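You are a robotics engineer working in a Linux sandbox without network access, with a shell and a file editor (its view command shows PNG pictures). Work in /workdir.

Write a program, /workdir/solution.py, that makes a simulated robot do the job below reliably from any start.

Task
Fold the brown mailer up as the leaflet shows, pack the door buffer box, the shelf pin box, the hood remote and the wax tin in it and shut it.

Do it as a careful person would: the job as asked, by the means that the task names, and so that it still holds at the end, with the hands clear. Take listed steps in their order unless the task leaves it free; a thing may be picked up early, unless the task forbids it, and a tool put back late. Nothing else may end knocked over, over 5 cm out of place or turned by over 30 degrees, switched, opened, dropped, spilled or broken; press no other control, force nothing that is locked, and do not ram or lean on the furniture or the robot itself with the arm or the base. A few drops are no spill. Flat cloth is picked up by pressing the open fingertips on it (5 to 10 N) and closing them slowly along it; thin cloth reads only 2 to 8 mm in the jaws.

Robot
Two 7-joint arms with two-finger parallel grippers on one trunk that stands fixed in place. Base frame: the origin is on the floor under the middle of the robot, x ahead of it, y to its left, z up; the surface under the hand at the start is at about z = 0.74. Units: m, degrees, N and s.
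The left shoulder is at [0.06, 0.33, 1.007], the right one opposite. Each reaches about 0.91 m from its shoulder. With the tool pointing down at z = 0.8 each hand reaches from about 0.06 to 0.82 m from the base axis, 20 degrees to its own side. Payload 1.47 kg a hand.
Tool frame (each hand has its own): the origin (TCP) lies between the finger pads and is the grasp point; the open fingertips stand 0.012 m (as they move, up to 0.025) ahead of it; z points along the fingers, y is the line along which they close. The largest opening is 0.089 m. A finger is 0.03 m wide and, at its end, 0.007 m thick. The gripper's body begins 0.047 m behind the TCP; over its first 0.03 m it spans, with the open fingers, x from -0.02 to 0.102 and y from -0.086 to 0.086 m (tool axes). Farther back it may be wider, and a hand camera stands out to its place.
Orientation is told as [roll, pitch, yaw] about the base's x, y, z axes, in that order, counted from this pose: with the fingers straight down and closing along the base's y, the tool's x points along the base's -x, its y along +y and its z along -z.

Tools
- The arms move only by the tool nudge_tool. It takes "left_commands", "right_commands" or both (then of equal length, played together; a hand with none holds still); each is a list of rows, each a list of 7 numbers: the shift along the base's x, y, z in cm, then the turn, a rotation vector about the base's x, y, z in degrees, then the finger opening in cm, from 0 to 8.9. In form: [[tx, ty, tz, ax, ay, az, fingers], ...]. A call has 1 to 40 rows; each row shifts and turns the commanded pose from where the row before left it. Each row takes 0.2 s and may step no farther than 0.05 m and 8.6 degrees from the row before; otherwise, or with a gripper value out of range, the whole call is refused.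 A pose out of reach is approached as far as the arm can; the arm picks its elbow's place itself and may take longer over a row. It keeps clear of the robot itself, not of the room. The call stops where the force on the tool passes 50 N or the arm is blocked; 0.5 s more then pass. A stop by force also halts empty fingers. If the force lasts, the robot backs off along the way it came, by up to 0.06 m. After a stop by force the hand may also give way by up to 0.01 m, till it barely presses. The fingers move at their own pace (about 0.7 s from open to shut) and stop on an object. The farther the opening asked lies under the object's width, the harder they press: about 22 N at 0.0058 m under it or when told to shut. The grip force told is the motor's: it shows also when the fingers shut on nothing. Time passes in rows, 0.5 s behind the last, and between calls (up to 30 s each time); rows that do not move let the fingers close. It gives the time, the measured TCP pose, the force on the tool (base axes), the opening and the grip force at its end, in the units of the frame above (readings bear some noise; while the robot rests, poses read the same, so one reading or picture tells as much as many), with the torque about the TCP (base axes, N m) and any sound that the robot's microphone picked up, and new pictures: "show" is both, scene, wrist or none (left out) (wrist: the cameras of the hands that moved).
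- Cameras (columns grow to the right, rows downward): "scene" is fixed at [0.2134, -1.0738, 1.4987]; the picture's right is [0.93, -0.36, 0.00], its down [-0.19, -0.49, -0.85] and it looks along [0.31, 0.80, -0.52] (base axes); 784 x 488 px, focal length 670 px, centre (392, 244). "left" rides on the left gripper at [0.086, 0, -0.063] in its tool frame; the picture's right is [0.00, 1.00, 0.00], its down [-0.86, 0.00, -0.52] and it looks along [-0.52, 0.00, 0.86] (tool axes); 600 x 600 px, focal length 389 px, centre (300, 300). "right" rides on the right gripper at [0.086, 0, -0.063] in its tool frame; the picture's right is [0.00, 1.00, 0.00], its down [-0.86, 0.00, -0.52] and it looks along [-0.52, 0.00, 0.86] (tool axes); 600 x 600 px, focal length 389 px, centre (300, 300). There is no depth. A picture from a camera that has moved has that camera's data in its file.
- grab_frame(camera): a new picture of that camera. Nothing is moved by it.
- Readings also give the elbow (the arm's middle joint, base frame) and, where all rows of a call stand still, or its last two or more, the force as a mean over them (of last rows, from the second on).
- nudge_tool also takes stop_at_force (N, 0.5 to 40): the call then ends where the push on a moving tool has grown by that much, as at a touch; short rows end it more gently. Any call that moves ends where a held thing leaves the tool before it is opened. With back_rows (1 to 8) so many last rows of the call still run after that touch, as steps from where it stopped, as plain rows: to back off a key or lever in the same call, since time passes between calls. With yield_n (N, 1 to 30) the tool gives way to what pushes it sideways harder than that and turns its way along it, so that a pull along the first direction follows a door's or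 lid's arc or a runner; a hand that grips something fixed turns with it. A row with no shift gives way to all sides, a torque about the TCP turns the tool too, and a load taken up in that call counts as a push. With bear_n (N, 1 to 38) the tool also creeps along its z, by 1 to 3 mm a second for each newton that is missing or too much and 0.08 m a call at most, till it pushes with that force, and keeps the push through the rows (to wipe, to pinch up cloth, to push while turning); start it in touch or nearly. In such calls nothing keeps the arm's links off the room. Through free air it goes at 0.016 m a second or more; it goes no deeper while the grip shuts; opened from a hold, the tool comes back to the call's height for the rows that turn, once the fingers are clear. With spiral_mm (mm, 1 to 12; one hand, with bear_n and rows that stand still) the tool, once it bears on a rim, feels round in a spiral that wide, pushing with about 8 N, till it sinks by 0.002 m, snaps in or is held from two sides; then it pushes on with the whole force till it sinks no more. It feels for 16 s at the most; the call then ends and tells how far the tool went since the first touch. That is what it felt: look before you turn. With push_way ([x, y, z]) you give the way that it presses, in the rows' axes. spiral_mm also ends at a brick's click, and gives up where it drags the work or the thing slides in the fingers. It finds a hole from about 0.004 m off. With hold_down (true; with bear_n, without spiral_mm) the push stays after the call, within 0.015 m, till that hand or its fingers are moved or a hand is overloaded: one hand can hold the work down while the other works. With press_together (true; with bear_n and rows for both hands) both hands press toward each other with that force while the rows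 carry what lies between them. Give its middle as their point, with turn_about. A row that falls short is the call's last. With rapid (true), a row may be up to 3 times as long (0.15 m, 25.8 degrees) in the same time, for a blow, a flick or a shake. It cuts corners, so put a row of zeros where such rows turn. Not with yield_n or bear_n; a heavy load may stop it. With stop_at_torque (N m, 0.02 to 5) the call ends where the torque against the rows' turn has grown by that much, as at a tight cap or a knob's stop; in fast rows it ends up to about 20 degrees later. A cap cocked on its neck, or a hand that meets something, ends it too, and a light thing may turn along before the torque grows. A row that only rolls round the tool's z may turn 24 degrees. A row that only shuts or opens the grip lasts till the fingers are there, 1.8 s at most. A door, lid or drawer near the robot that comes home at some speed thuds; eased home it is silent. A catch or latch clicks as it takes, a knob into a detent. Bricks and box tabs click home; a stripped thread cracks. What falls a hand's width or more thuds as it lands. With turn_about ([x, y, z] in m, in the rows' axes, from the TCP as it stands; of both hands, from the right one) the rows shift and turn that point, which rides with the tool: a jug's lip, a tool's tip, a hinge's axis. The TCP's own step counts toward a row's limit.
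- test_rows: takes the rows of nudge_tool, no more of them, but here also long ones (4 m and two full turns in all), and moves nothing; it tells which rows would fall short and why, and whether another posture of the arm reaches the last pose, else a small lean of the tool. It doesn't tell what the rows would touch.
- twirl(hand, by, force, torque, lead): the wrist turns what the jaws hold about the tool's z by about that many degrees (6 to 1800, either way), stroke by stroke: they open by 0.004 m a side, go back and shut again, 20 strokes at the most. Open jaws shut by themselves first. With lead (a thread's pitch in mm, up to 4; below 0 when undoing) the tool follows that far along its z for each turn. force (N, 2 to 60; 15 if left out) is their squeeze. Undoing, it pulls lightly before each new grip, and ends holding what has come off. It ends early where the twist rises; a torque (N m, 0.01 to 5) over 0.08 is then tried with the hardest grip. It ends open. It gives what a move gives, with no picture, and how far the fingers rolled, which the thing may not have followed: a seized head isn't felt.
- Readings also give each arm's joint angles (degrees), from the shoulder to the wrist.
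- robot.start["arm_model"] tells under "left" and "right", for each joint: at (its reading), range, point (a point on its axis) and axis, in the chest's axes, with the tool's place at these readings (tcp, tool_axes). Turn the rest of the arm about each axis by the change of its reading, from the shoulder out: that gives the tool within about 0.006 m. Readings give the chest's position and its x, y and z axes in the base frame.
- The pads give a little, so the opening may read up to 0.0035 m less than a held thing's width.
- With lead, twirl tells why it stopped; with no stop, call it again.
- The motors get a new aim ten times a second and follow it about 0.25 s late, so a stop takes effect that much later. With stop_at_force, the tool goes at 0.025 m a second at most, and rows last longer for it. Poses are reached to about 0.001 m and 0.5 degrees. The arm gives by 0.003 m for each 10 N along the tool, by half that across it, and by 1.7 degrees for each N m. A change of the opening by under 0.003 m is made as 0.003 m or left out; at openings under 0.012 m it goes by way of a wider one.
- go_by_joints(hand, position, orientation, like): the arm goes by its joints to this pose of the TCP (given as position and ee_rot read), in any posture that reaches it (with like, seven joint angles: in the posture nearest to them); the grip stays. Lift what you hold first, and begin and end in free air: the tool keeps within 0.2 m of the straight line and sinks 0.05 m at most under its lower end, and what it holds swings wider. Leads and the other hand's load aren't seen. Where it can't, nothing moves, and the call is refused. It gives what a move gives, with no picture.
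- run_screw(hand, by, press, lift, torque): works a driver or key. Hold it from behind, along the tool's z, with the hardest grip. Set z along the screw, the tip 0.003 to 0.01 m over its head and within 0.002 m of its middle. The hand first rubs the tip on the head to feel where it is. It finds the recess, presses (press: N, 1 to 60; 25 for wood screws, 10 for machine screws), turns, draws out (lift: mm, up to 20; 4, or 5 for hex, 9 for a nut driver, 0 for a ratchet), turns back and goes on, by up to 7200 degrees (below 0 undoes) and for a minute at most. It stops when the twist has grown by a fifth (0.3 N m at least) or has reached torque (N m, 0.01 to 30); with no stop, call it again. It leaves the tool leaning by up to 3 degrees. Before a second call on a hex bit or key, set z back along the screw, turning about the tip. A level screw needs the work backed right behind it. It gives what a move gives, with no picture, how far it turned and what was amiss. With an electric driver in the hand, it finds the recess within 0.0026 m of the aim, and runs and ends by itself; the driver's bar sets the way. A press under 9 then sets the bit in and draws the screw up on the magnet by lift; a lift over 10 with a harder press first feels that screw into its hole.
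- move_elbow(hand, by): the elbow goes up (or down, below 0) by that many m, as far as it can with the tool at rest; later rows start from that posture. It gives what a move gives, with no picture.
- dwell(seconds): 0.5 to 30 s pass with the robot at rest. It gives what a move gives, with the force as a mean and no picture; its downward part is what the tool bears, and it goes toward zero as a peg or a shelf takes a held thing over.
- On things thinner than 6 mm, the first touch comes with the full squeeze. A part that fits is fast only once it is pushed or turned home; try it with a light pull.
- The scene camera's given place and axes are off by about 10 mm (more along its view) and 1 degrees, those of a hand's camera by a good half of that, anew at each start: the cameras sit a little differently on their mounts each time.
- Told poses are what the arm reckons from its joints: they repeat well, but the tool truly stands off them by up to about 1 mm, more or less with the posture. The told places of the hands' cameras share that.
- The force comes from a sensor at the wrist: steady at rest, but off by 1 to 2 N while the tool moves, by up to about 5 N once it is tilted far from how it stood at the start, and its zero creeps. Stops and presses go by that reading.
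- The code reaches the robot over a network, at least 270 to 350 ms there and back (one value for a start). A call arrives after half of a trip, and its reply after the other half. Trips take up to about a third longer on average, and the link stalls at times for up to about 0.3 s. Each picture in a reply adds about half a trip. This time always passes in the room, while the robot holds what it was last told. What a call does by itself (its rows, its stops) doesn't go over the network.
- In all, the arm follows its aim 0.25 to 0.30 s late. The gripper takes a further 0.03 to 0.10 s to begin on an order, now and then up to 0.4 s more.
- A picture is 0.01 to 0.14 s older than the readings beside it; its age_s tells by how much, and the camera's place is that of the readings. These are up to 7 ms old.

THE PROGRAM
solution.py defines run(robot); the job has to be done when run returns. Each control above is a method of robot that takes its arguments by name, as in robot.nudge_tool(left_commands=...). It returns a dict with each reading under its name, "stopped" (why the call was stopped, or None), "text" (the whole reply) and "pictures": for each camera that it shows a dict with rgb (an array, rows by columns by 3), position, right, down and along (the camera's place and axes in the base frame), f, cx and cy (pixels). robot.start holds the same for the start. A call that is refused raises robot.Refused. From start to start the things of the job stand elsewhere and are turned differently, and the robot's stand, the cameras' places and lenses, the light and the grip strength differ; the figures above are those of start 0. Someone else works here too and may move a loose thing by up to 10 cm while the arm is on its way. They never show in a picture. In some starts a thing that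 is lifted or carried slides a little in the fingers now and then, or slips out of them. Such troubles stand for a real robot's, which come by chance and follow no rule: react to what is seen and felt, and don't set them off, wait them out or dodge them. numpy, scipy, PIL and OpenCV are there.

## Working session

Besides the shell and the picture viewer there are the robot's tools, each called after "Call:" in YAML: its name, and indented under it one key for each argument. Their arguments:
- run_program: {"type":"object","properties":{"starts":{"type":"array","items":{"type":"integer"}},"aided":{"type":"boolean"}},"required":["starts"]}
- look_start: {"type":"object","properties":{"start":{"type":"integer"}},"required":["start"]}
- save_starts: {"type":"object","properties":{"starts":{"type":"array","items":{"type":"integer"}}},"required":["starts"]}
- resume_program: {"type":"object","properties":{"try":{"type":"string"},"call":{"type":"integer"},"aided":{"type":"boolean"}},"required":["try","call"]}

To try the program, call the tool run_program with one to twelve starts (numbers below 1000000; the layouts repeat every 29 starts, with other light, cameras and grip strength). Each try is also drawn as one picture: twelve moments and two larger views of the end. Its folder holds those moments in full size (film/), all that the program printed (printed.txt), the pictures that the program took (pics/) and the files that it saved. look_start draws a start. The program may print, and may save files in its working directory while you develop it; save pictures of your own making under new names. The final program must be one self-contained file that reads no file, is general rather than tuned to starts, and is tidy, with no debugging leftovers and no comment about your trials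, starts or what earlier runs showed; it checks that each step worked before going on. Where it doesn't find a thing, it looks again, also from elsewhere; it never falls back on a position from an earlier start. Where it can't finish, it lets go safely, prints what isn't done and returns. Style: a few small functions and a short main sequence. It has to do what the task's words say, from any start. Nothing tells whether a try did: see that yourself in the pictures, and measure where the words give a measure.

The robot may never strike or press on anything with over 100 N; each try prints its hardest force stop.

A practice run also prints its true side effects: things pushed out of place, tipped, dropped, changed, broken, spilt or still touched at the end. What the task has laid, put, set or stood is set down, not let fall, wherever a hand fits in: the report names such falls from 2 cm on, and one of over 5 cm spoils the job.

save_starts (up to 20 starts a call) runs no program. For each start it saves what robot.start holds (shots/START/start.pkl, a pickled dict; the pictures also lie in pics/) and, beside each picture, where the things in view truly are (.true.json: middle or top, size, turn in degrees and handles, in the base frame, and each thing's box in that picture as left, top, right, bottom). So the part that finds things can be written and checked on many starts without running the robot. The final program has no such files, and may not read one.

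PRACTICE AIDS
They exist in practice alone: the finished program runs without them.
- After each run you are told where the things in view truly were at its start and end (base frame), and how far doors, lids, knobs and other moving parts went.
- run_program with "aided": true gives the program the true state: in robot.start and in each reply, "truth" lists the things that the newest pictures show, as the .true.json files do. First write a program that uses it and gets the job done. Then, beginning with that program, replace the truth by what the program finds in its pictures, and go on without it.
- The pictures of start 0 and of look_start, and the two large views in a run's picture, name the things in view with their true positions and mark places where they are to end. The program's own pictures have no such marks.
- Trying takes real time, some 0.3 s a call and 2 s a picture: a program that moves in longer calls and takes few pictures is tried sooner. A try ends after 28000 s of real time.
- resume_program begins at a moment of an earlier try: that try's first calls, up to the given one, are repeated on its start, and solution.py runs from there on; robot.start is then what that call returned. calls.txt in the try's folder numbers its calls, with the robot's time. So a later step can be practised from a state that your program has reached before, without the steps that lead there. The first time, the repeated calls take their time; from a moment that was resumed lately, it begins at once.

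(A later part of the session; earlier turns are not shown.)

```bash
cd /workdir; wc -l src/*.py; cat src/g_pack.py
```

```text
  225 src/a_geo.py
  317 src/b_see.py
  144 src/c_bot.py
  125 src/d_scene.py
  228 src/e_things.py
  257 src/f_fold.py
  254 src/g_pack.py
 1550 total


# ---------------------------------------------------------------- packing

# In the order of packing: where the hand has room to set a thing down, and where it is pushed to from there.
# The places leave the walls free for the lid's wings and tuck flap.
STOWAGE = {'hood remote': (vec(-5, 26, 0), vec(-5, 61, 0)), 'door buffer box': (vec(-5, -25, 0), vec(-5, -55, 0)),
           'shelf pin box': (vec(4, 5, 0), vec(34, 5, 0)), 'wax tin': (vec(-21, 5, 0), vec(-21, 5, 0))}


def inside(u, v=0):
    """The hand's attitude with its fingertips at this place in the box: leaning clear of the lid and the walls."""
    return leaning(180, [ramp(u, [-5, 4, 35], [0, -5, -18]), ramp(v, [-70, -45, 45, 70], [14, 0, 0, -14])])


def push_home(bot, frame, h, thing):
    """Push the thing along the box's floor with the fingertips, from where it was set down to its place."""
    def behind(at, gap):
        reach, width = (thing.length / 2 + 15, 20) if way[0] else (thing.width / 2 + 12, 0)
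        return frame.pose(at - way * (reach + gap) + 8 * UP, inside(spot[0]), width)

    spot, place = STOWAGE[thing.name]
    way = np.sign(place - spot)
    if way.any():
        bot.move(h, behind(spot, 6).shifted(28 * UP))
        if bot.move(h, behind(spot, 6), step=10, stop_at_force=8):
            bot.move(h, behind(place, 0), behind(place, 8), step=8, stop_at_force=8)


def find_packed(bot, scene, h, name, floor):
    """Take the hand up, and see what lies in the box and where this thing is; `floor` tells where it was set down."""
    frame, aim, likely = scene.frame, bot.aim[h], None
    bot.move(h, aim.shifted(frame.axes @ (-5, 0, 45)), aim.shifted(frame.axes @ (-15, 0, 0)).at_height(190))
    if abs(frame.local(aim.at)[1]) < LANE - 30:
        bot.travel({h: [frame.pose((-38, h * 6, 150), attitude(-h * 90), OPEN)]})
        views = [bot.view(h)]
        scene.check()
        for each, thing in scene.things.items():
            if thing.floor:
                scene.things[each] = search_thing(each, views, around(thing.frame, 60, 3), thing.floor) or thing
        thing = search_thing(name, views, around(scene.frame, 120, 3), floor or 3, 0.35)
        likely = thing if thing and scene.in_box(thing) else None
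    if likely and floor:
        scene.things[name] = likely
    else:
        scene.search(name, likely)


def set_in(bot, frame, h, goal):
    """Carry what the hand holds round the lid and over the wall, and lower it to the goal; where that fails,
    stand it on the table again. Tells at what height in the box it stands, or 0."""
    lifted, high = bot.aim[h].shifted(32 * UP), goal.at[2] - TABLE + 76
    beside = [lifted._replace(at=frame.world((u, h * LANE, lifted.at[2] - TABLE)), axes=axes)
              for u, axes in ((frame.local(lifted.at)[0], lifted.axes), (-10, goal.axes))]
    over = [beside[1].at_height(high), goal.shifted(frame.axes @ (-10, 0, 76)), goal.at_height(high)]
    if bot.move(h, lifted) and bot.travel({h: beside}) and bot.move(h, *over) and holds(bot, h):
        height = lower(bot, h, goal)
        if height < 22:
            return 3 if height < 12 else 20
    if holds(bot, h):
        bot.move(h, bot.aim[h].at_height(high), over[0], beside[1])
        lower(bot, h, beside[1].shifted(-32 * UP))
    return 0


def carry_in(bot, scene, name):
    """Beside the pin box's ends there is no room for fingers: they stop over its neighbours and let it slide out."""
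    frame, spot, no_room = scene.frame, STOWAGE[name][0], name == 'shelf pin box'
    height = 6 if abs(spot[1]) < 10 else 3
    h, thing = pick(bot, scene, name, height)
    if reach_of(h, thing.frame.origin) > FAR:
        return put_aside(bot, scene, h, thing, work_zone(frame, frame))
    goal = frame.pose(spot + (26 if no_room else height + 3) * UP, inside(spot[0]), thing.width)
    floor = set_in(bot, frame, h, goal.opened(bot.aim[h].width))
    bot.grip(h, thing.width + 5)
    if floor == 3:
        bot.shift(h, (13 if no_room else 30) * UP)
        push_home(bot, frame, h, thing)
    find_packed(bot, scene, h, name, floor)


def put_right(bot, scene, name):
    """Slide a thing that lies at the wrong place in the box to its own."""
    frame, thing, place = scene.frame, scene.things[name], STOWAGE[name][1]
    park(bot, frame, {RIGHT: 180}, 160, 0)
    slide(bot, RIGHT, thing, frame.world(place) - thing.frame.origin,
          [frame.axes @ inside(u, v) for u, v, _ in (frame.local(thing.frame.origin), place)])
    find_packed(bot, scene, RIGHT, name, 3)


def pack(bot, scene, name):
    until(lambda: scene.things[name].floor, partial(carry_in, bot, scene, name), f'packing the {name}', 6)
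    for _ in range(3):
        astray = [each for each, thing in scene.things.items() if thing.floor == 3
                  and np.any(abs(scene.frame.local(thing.frame.origin) - STOWAGE[each][1]) > (9, 5.5, 1))]
        if astray:
            put_right(bot, scene, astray[0])


# ---------------------------------------------------------------- shutting the lid

def hold_rim(bot, frame, h):
    """Press on a side wall, one fingertip lying across it."""
    pose = frame.pose((-28, h * 106, 67), attitude(h * 90, 10, h * 90), 36)
    bot.move(h, pose.shifted(frame.axes @ (-20, h * 40, 60)), pose.shifted(15 * UP))
    bot.touch(h, pose)
    bot.shift(h, frame.axes @ (0, -h * 2, -2))
    bot.bear(h, 28)


def wing_pose(frame, s, angle, gap=0):
    angles, tilt = [0, 90, 130, 165], rot((0, 1, 0), ramp(angle, [0, 15, 90, 160], [0, -8, 0, 7]))
    axes = leaning(180, [ramp(angle, angles, [0, 0, -8, -18]), s * ramp(angle, angles, [24, 25, 22, 8])])
    behind = tilt @ level(s * angle)
    return against(frame, tilt @ (55 * UP + 40 * level(s * (angle + 90))) + (59, s * 86.5, 64.5) + gap * behind, behind, axes)


def fold_wing(bot, scene, s):
    frame, start = scene.frame, scene.folds['wing', s]
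    park(bot, frame, {s: 180, -s: -s * 90}, width=0)
    hold_rim(bot, frame, -s)
    first = wing_pose(frame, s, start, 14)
    bot.move(s, first.shifted(frame.axes @ (-60, s * 90, 30)), first.shifted(frame.axes @ (5, s * 70, 15)), first)
    bot.move(s, *[wing_pose(frame, s, a) for a in span(start, 163, 5)], step=12)
    bot.move(s, *[wing_pose(frame, s, a) for a in span(155, 70, 8)])
    bot.shift(s, frame.axes @ (-20, s * 60, 20))
    bot.let_up([-s], 50)
    scene.check(any_angle(('wing', s), 86, 130))


def lid_point(lid, tuck, along, out=0):
    """A point on the tuck flap (on the lid, where `along` is below 0), `out` off the card's middle."""
    def way(angle):
        return vec(-sin(angle), 0, cos(angle))

    angle = lid + tuck * (along > 0)
    return (59, 0, 64.5) + 115 * way(lid) + along * way(angle) + out * way(angle - 90)


def fork_pose(frame, angle, width=6, up=0):
    return frame.pose(lid_point(0, angle, 26 + up) + (0, 60, 0), rot((0, 1, 0), -angle) @ attitude(-90, 4, 90), width)


def crease_tuck(bot, scene):
    """Take the tuck flap between the fingers and twist it over."""
    frame, start = scene.frame, scene.folds['tuck']
    park(bot, frame, {LEFT: -90, RIGHT: -90}, width=24)
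    hold_rim(bot, frame, RIGHT)
    bot.move(LEFT, bot.aim[LEFT].at_height(290), fork_pose(frame, start, 24, 45), fork_pose(frame, start, 24))
    bot.grip(LEFT, 6)
    bot.move(LEFT, *[fork_pose(frame, a) for a in (*span(start, 105, 5), *span(100, 55, 6))])
    bot.move(LEFT, fork_pose(frame, 55, 20), fork_pose(frame, 55, 20, 55))
    bot.move(LEFT, frame.pose((-40, 120, 275), attitude(-90), 20))
    bot.let_up([RIGHT], 50)
    scene.check(any_angle('tuck', 56))


def between(frame, front, back):
    """The left hand's two fingertips at these points."""
    apart = back - front
    return frame.pose((front + back) / 2 + (0, 45, 0), attitude(90, azimuth_of(apart[::2]), 180), np.linalg.norm(apart))


def bending_pose(frame, tuck):
    """One finger behind the standing lid, the other drawing the tuck flap toward it."""
    front = lid_point(0, tuck, ramp(tuck, [80, 100], [36, 41]), ramp(tuck, [55, 90], [5, 1.5]))
    return between(frame, front, vec(63, 0, front[2]))


def leading_pose(frame, lid):
    angles = [0, 30, 60, 68]
    return between(frame, lid_point(lid, ramp(lid, angles, [117, 117, 116, 114]), ramp(lid, angles, [41, 37, 35, 33]), 1.5),
                   lid_point(lid, 0, -ramp(lid, angles, [18, 35, 44, 46]), 1.5))


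def pushing_pose(frame, lid):
    back = lid_point(lid, 0, -46, 1.5)
    return between(frame, back - (68, 0, 0), back)


def check_lid(bot, scene):
    """A lid that is nearly shut is measured from behind, where its front edge shows against the table."""
    scene.check(any_angle('lid', 90), [{'tuck': 90}, {'tuck': 60}])
    if scene.folds['lid'] > 70:
        bot.travel({RIGHT: [scene.frame.pose((50, 0, 160), attitude(0), OPEN)]})
        mailer = Mailer(scene.frame, {**scene.folds, 'lid': 85, ('wing', LEFT): 90, ('wing', RIGHT): 90})
        scene.mailer, _ = fit_mailer([bot.view(RIGHT)], mailer, ['lid'])
        park(bot, scene.frame, {RIGHT: -90}, 250)


def shut_lid(bot, scene):
    """Lead the lid down with its tuck flap drawn in, let the flap go behind the front wall and press the lid home."""
    frame = scene.frame
    park(bot, frame, {LEFT: 90, RIGHT: -90})
    hold_rim(bot, frame, RIGHT)
    first = bending_pose(frame, 55)
    bot.move(LEFT, bot.aim[LEFT].at_height(290), first.shifted(45 * UP), first.shifted(25 * UP))
    bot.move(LEFT, *[bending_pose(frame, a) for a in span(55, 117, 5)], step=10)
    bot.move(LEFT, *[leading_pose(frame, a) for a in span(0, 68, 3)])
    bot.move(LEFT, pushing_pose(frame, 68), step=5, turn=4)
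    bot.move(LEFT, *[pushing_pose(frame, a) for a in span(68, 90, 3)])
    bot.move(LEFT, pressed(LEFT, bot.aim[LEFT], 5), step=3)
    bot.move(LEFT, bot.aim[LEFT].shifted(10 * UP), bot.aim[LEFT].shifted(70 * UP), step=10)
    bot.let_up([RIGHT], 50)
    check_lid(bot, scene)


# ---------------------------------------------------------------- the job

def the_steps(bot, scene):
    """In the leaflet's order: what is to be done, how it is seen to be done, and how it is done."""
    def bent(angle, *names):
        return lambda: all(scene.folds[name] > angle for name in names)

    def with_room(action, *side):
        return lambda: (clear_away(bot, scene, scene.frame), action(bot, scene, *side))

    yield 'bringing the blank to the edge', lambda: scene.folds['front'] or in_place(scene), partial(drag, bot, scene), 9
    yield 'folding the front wall', bent(55, 'front'), with_room(fold_front), 3
    yield 'lifting the lid', bent(22, 'back'), with_room(lift_back), 4
    yield 'folding the back wall', bent(55, 'back'), with_room(fold_back), 3
    for s in (RIGHT, LEFT):
        yield f'folding the {NAME[s]} ears', bent(62, ('back ear', s), ('front ear', s)), with_room(fold_ears, s), 3
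    for s in (RIGHT, LEFT):
        yield f'rolling the {NAME[s]} wall in', lambda s=s: flap_angle(scene, s) > 250, with_room(fold_side, s), 4
    for name in STOWAGE:
        yield f'packing the {name}', lambda name=name: scene.things[name].floor, partial(pack, bot, scene, name), 2
    for s in (RIGHT, LEFT):
        yield f'folding the {NAME[s]} wing', bent(66, ('wing', s)), partial(fold_wing, bot, scene, s), 3
    yield 'creasing the tuck flap', bent(40, 'tuck'), partial(crease_tuck, bot, scene), 3
    yield 'shutting the lid', bent(87, 'lid'), partial(shut_lid, bot, scene), 3


def let_go(bot):
    """Set down whatever a hand holds, and take both hands up."""
    for h in BOTH:
        if bot.aim[h].width and holds(bot, h):
            lower(bot, h, bot.aim[h].at_height(28))
            bot.grip(h, bot.pose(h).width + 8)
    bot.let_up(BOTH, 80)


def run(robot):
    bot, steps = Bot(robot), [('the whole job',)]
    try:
        steps = list(the_steps(bot, Scene(bot)))
        while steps:
            what, done, action, tries = steps[0]
            until(done, action, what, tries)
            steps.pop(0)
        print('The mailer is folded, packed and shut.')
    except (Failed, robot.Refused) as trouble:
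        print(f'Stopped: {trouble}. Not done:', ', '.join(step[0] for step in steps))
        let_go(bot)
```

```bash
cd /workdir; cat src/f_fold.py
```

```text
# ---------------------------------------------------------------- folding the walls

def against(frame, point, side, axes):
    """Shut fingertips beside a point in the card, just touching it from that side."""
    return frame.pose(point + side * (1.5 + 15 * abs(axes[:, 0] @ side) + 7 * abs(axes[:, 1] @ side)), axes)


def come_down(bot, h, pose, height=110):
    """Go over the pose with the fingertips at this height, and down to it."""
    bot.move(h, pose.at_height(height + 25), pose)


def pin_down(bot, h, pose, force=24):
    come_down(bot, h, pose.shifted(15 * UP))
    bot.hold(h, pose, force)


def on_flap(frame, h):
    return frame.pose((0, h * 203, 6), attitude(h * 90, 12, h * 90), 76)


def front_pose(frame, angle, gap=0):
    """The flank of the shut fingers lifts the front wall by its edge, then their tips push on its face."""
    lean = ramp(angle, [20, 120], [5, 14])
    axes = leaning(-90, [-lean, -ramp(angle, [40, 120], [0, 12])])
    crease, along, below = vec(-59 - gap, -48, 1.5), vec(-cos(angle), 0, sin(angle)), vec(-sin(angle), 0, -cos(angle))
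    if angle >= 90 - lean:
        return against(frame, crease + ramp(angle, [78, 130], [49, 46]) * along, below, axes)
    edge = crease + 62 * along + 1.5 * below + (ramp(angle, [0, 4, 20, 45], [0, 1, 1, 0]), 0, 0)
    return frame.pose(edge + axes[:, 2] * ramp(angle, [0, 60], [10, 13]) - 7 * vec(cos(lean), 0, sin(lean)), axes)


def fold_front(bot, scene):
    frame, start = scene.frame, max(scene.folds['front'] - 3, 0)
    park(bot, frame, {LEFT: 0, RIGHT: -90}, width=0)
    pin_down(bot, LEFT, frame.pose((28, -22, 3), attitude(0, 40, 80)))
    first = front_pose(frame, start, 10)
    bot.move(RIGHT, first.shifted(frame.axes @ (0, -80, 0)).at_height(110), first.at_height(90), first)
    bot.move(RIGHT, *[front_pose(frame, a) for a in span(start, 143, 3)], step=4)
    bot.move(RIGHT, *[front_pose(frame, a, 5) for a in span(135, 70, 10)])
    bot.shift(RIGHT, frame.axes @ (-20, -60, 60))
    bot.let_up([LEFT], 60)
    scene.check(any_angle('front', 68))


def pry(bot, frame, h, edge, crease, normal, axes, force, last):
    """Lift a flat panel by the friction of one pad on its cut edge. Tells whether it came along."""
    def pad(angle, bite, low):
        return frame.pose(crease + rot(axis, angle) @ (edge - crease - bite * normal) + low * UP, axes, 60, normal)

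    def push(angle):
        return rot(axis, -angle) @ frame.axes.T @ (bot.force(h) - idle)

    axis = np.cross(edge - crease, UP)
    come_down(bot, h, pad(0, -7, 25), 100)
    idle = bot.force(h)
    low, bite = max(bot.touch(h, pad(0, -7, 0)) - 2, -4.5), 2
    bot.move(h, pad(0, -7, low))
    for _ in range(6):
        low -= push(0)[2] < 2.5
        bot.move(h, pad(0, bite, low), step=1.5)
        missing = force - push(0) @ (normal - 0.6 * UP)
        if missing < 1:
            break
        bite += np.clip(0.8 * missing, 2, 5)
    for angle in range(7, last + 1, 7):
        bite += 0.7 * (angle < 30)
        bot.move(h, *[pad(a, bite, ramp(a, [0, 20], [low, 0.5]))
                      for a in span(angle - 7, angle, 200 / np.linalg.norm(axis))[1:]])
        felt = push(angle) @ normal
        if felt < 1.5:
            break
        bite += np.clip(0.7 * (force - felt), -2, 3)
    bot.move(h, pad(angle - 4, -10, 0), step=6)
    return felt >= 1.5


def back_pose(frame, angle, gap=None):
    """One open finger behind the right wing leads the lid and the back wall over."""
    axes = leaning(-90, [ramp(angle, [15, 35], [8, 0]), -ramp(angle, [60, 130], [20, 8])])
    gap = -ramp(angle, [8, 12, 30, 45], [0, 3, 3, 0]) if gap is None else gap
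    u, z, _ = 167 * level(angle) - ramp(angle, [8, 25], [17, 22]) * level(max(angle, 90))
    return frame.pose((59 + u + gap, -120, 1.5 + z), axes, 76, (1, 0, 0))


def lift_back(bot, scene):
    """Pry the lid off the table by its wing, and push it up as far as the holding hand allows."""
    frame, start = scene.frame, scene.folds['back'] - 2
    park(bot, frame, {LEFT: 90, RIGHT: -108}, width=56)
    pin_down(bot, LEFT, frame.pose((-8, 50, 6), attitude(90, 12, 90), 56))
    if start > 4 or pry(bot, frame, RIGHT, vec(221, -117, 0), vec(59, -117, 0), level(-18),
                        leaning(-108, 6 * level(-18) + 18 * level(-108)), 6, 49):
        start = start if start > 4 else 8
        bot.move(RIGHT, *[back_pose(frame, a, 10) for a in span(start + 27, start, 14)])
        bot.move(RIGHT, *[back_pose(frame, a) for a in span(start, 82, 3)], step=12)
        bot.move(RIGHT, *[back_pose(frame, a) for a in span(75, 30, 8)], step=25)
    bot.shift(RIGHT, frame.axes @ (5, -30, 70))
    bot.let_up([LEFT], 60)
    scene.check(any_angle('back', 33), [{'lid': 1}])


def fold_back(bot, scene):
    frame, start = scene.frame, scene.folds['back']
    park(bot, frame, {LEFT: 90, RIGHT: -90}, width=76)
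    pin_down(bot, LEFT, on_flap(frame, LEFT))
    first = back_pose(frame, start - 3, 8)
    bot.move(RIGHT, first.shifted(frame.axes @ (0, -60, 70)), first.shifted(50 * UP), first)
    bot.move(RIGHT, *[back_pose(frame, a) for a in span(start, 149, 5)])
    bot.move(RIGHT, *[back_pose(frame, a) for a in span(140, 60, 8)], step=25)
    bot.shift(RIGHT, frame.axes @ (0, -100, 0))
    bot.let_up([LEFT], 60)
    scene.check(any_angle('back', 69))


def back_ear_pose(frame, s, wall, angle, gap=0):
    """The hand lies low beside the ear, under the wing, and stands up as it comes in."""
    angles, tilt = [20, 45, 70, 90, 115, 140, 165], rot((0, 1, 0), 90 - wall)
    axes = attitude(s * ramp(angle, angles, [0, 30, 60, 85, 90, 90, 90]), ramp(angle, angles, [45, 42, 36, 24, 16, 16, 22]),
                    s * ramp(angle, angles, [90, 112, 120, 125, 150, 180, 180]))
    behind = level(s * angle)
    point = tilt @ (40 * level(s * (angle + 90)) + ramp(angle, [20, 70], [20, 14]) * UP)
    return against(frame, point + (59, s * 95, 1.5) + gap * behind, tilt @ behind, axes)


def front_ear_pose(frame, s, wall, angle, gap=0):
    """The upright hand turns with the ear, whose wall first stands up under the push and then leans back."""
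    wall = ramp(angle, [0, 25, 70, 100], [wall, 88, 88, 62])
    point = rot((0, 1, 0), wall - 90) @ (ramp(angle, [40, 80, 125, 150], [38, 34, 34, 38]) * level(s * (90 - angle))
                                         + ramp(angle, [80, 100], [56, 18]) * UP)
    u, v, _ = point + (-59, s * 95, 0) + (16.5 + gap) * level(s * (180 - angle))
    return frame.pose((u, v, 25), attitude(-s * angle))


def fold_ears(bot, scene, s):
    frame, folds = scene.frame, scene.folds
    park(bot, frame, {s: 0, -s: -s * 90}, width=0)
    pin_down(bot, -s, on_flap(frame, -s))
    if folds['back ear', s] < 65:
        pose, start = partial(back_ear_pose, frame, s, folds['back']), folds['back ear', s] - 15
        outside = pose(start, 8).shifted(frame.axes @ (10, s * 70, 60))
        bot.move(s, outside.at_height(110), outside, pose(start, 8))
        bot.move(s, *map(pose, [*span(start, 162, 5), *span(150, 70, 8)]))
        bot.shift(s, frame.axes @ (0, s * 40, 60))
    if folds['front ear', s] < 65:
        pose, start = partial(front_ear_pose, frame, s, folds['front']), folds['front ear', s]
        bot.move(s, bot.aim[s].at_height(110), pose(start, 14).at_height(110), pose(start, 14))
        bot.move(s, *map(pose, [*span(start, 162, 5), *span(150, 70, 8)]))
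        bot.shift(s, frame.axes @ (0, s * 20, 90))
    bot.let_up([-s], 60)
    scene.check(any_angle('front', folds['front']), any_angle('back', folds['back']),
                any_angle(('back ear', s), 82), any_angle(('front ear', s), 82))


# ---------------------------------------------------------------- rolling the side walls in

def flap_point(outer, top, inner, along):
    """How far out from the side's crease, and how high, a point on the inner wall's back lies."""
    return (63.1 * level(outer) + 6.7 * level(top) + along * level(inner) + 1.5 * level(inner - 90))[:2] + (0, 1.5)


def shut_at(frame, s, out, z):
    """Shut fingertips with their inner face this far out from the side's crease."""
    return frame.pose((-8, s * (105.3 + out), z), attitude(180))


def astride(frame, s, out, z, width, lean=0):
    """Open fingers astride the side wall, the inner one this far out from its crease."""
    return frame.pose((-8, s * (98.3 + out), z), attitude(180, lean, s * 90), width, (0, -s, 0))


def raising_pose(frame, s, angle, shut, gap=0):
    """The outer finger's pad, or the shut fingers, wedge the flap up by its end and then push on its back."""
    outer = ramp(angle, [22, 67, 94, 136], [0, 14, 45, 92])
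    out, z = flap_point(outer, outer + ramp(angle, [22, 67], [0, 10]), angle, 60.4) - 16.4 * level(max(angle, 77))[:2]
    out += gap + 7 * shut - ramp(angle, [20, 28, 70, 100], [5, 8, 8, 0])
    return frame.pose((-5, s * (98.3 + out), z), attitude(180, 13, s * 90),
                      0 if shut else ramp(angle, [40, 80], [60, 26]), (0, s, 0))


def raise_flap(bot, frame, s, angle):
    """Pry a side flap off the table, unless it is off, and push it over. Tells whether it came along."""
    out, up = level(s * 90), angle > 45
    if angle < 15 and not pry(bot, frame, s, 228.5 * out, 165.5 * out, out, attitude(180, 6, s * 90), 7.5, 63):
        return False
    start = min(angle, 85) if up else 20
    first = raising_pose(frame, s, start, up, 28 if up else 17)
    bot.move(s, first.at_height(bot.aim[s].at[2] - TABLE), first)
    bot.move(s, *[raising_pose(frame, s, a, up) for a in span(start, 136, 4)], step=8)
    bot.move(s, *[astride(frame, s, out, 122, bot.aim[s].width) for out in (20, 105)], shut_at(frame, s, 90, 79), step=20)
    return True


def rolling_pose(frame, s, angle):
    out, z = flap_point(90, ramp(angle, [185, 215], [155, 180]), angle, ramp(angle, [185, 215, 245], [37, 44, 55]))
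    return astride(frame, s, out, z, 2 - out, ramp(angle, [185, 215], [13, 0]))


def drawing_pose(frame, h, wall):
    """Open fingertips on the bevels of two ears whose walls stand at this angle."""
    u, z, _ = rot(UP, wall) @ (50.6, 44, 0)
    return frame.pose((0, h * ramp(wall, [60, 90], [100, 97]), z - ramp(wall, [60, 70], [0.5, 1.5])),
                      attitude(h * 90), min(104 + 2 * u, OPEN))


def draw_ears_together(bot, frame, h):
    """Bear lightly on two ears and close the fingers till their walls stand upright; then take a deeper
    hold and do it again. Tells whether the ears are held."""
    first = drawing_pose(frame, h, 54)
    for attempt in range(4):
        bot.move(h, bot.aim[h].shifted(25 * UP), first.shifted(20 * UP))
        bot.touch(h, first)
        bot.move(h, *[drawing_pose(frame, h, a) for a in span(57, 88, 3)])
        if attempt and bot.force(h)[2] > 2:
            return True
    return False


def roll_in(bot, frame, s):
    """Crease the standing flap's top, lead its inner wall down and press the tabs home.
    Tells whether the two walls lie together."""
    bot.move(s, *[shut_at(frame, s, *at) for at in ((-2, 79), (-8, 75), (-14, 70), (-16, 66))], step=5)
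    bot.move(s, pressed(s, shut_at(frame, s, -19, 66), 11), step=3)
    bot.move(s, shut_at(frame, s, -15, 65), step=6)
    bot.move(s, astride(frame, s, -30, 70, 70), astride(frame, s, -30, 69, 70, 13),
             *[rolling_pose(frame, s, a) for a in span(185, 245, 6)], step=6, turn=4)
    bot.move(s, *[astride(frame, s, out, 14.5, width) for out, width in ((-18, 20), (-12, 14), (-3, 0))], step=3)
    thickness = bot.grip(s, 0)
    bot.grip(s, 24)
    bot.shift(s, 70 * UP)
    bot.move(s, shut_at(frame, s, -10, 82))
    bot.move(s, shut_at(frame, s, -10, 67))
    bot.move(s, pressed(s, shut_at(frame, s, -10, 66), 24), step=4)
    bot.move(s, shut_at(frame, s, -10, 68), shut_at(frame, s, -10, 110), step=8)
    return 6 < thickness < 12


def flap_angle(scene, s):
    return sum(scene.folds[name, s] for name in ('outer', 'top', 'inner'))


def fold_side(bot, scene, s):
    """The other hand holds the floor and then the other ears; or, once it is there, the other side wall."""
    frame, second, rolled = scene.frame, flap_angle(scene, -s) > 250, False
    park(bot, frame, {s: 180, -s: -s * 90}, width=30)
    pin_down(bot, -s, frame.pose((-6, -s * 95, 66), attitude(-s * 90)) if second
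             else frame.pose((0, -s * 35, 6), attitude(-s * 90, 24, -s * 90), 30))
    if raise_flap(bot, frame, s, flap_angle(scene, s)):
        if not second:
            bot.let_up([-s], 90)
        rolled = (second or draw_ears_together(bot, frame, -s)) and roll_in(bot, frame, s)
    bot.let_up([-s], 50)
    shapes = [(90, 90, 90)] * int(rolled) + [(0, 0, 0), (0, 0, 22), (15, 5, 30), (30, 5, 30), (45, 10, 30), (55, 50, 30), (60, 60, 60)]
    walls = {'front': 90, 'back': 90, **{(ear, side): 88 for ear in ('front ear', 'back ear') for side in BOTH}}
    scene.check([dict(zip((('outer', s), ('top', s), ('inner', s)), shape)) for shape in shapes],
                [walls] * int(rolled) + [{name: scene.folds[name] for name in walls}])
```

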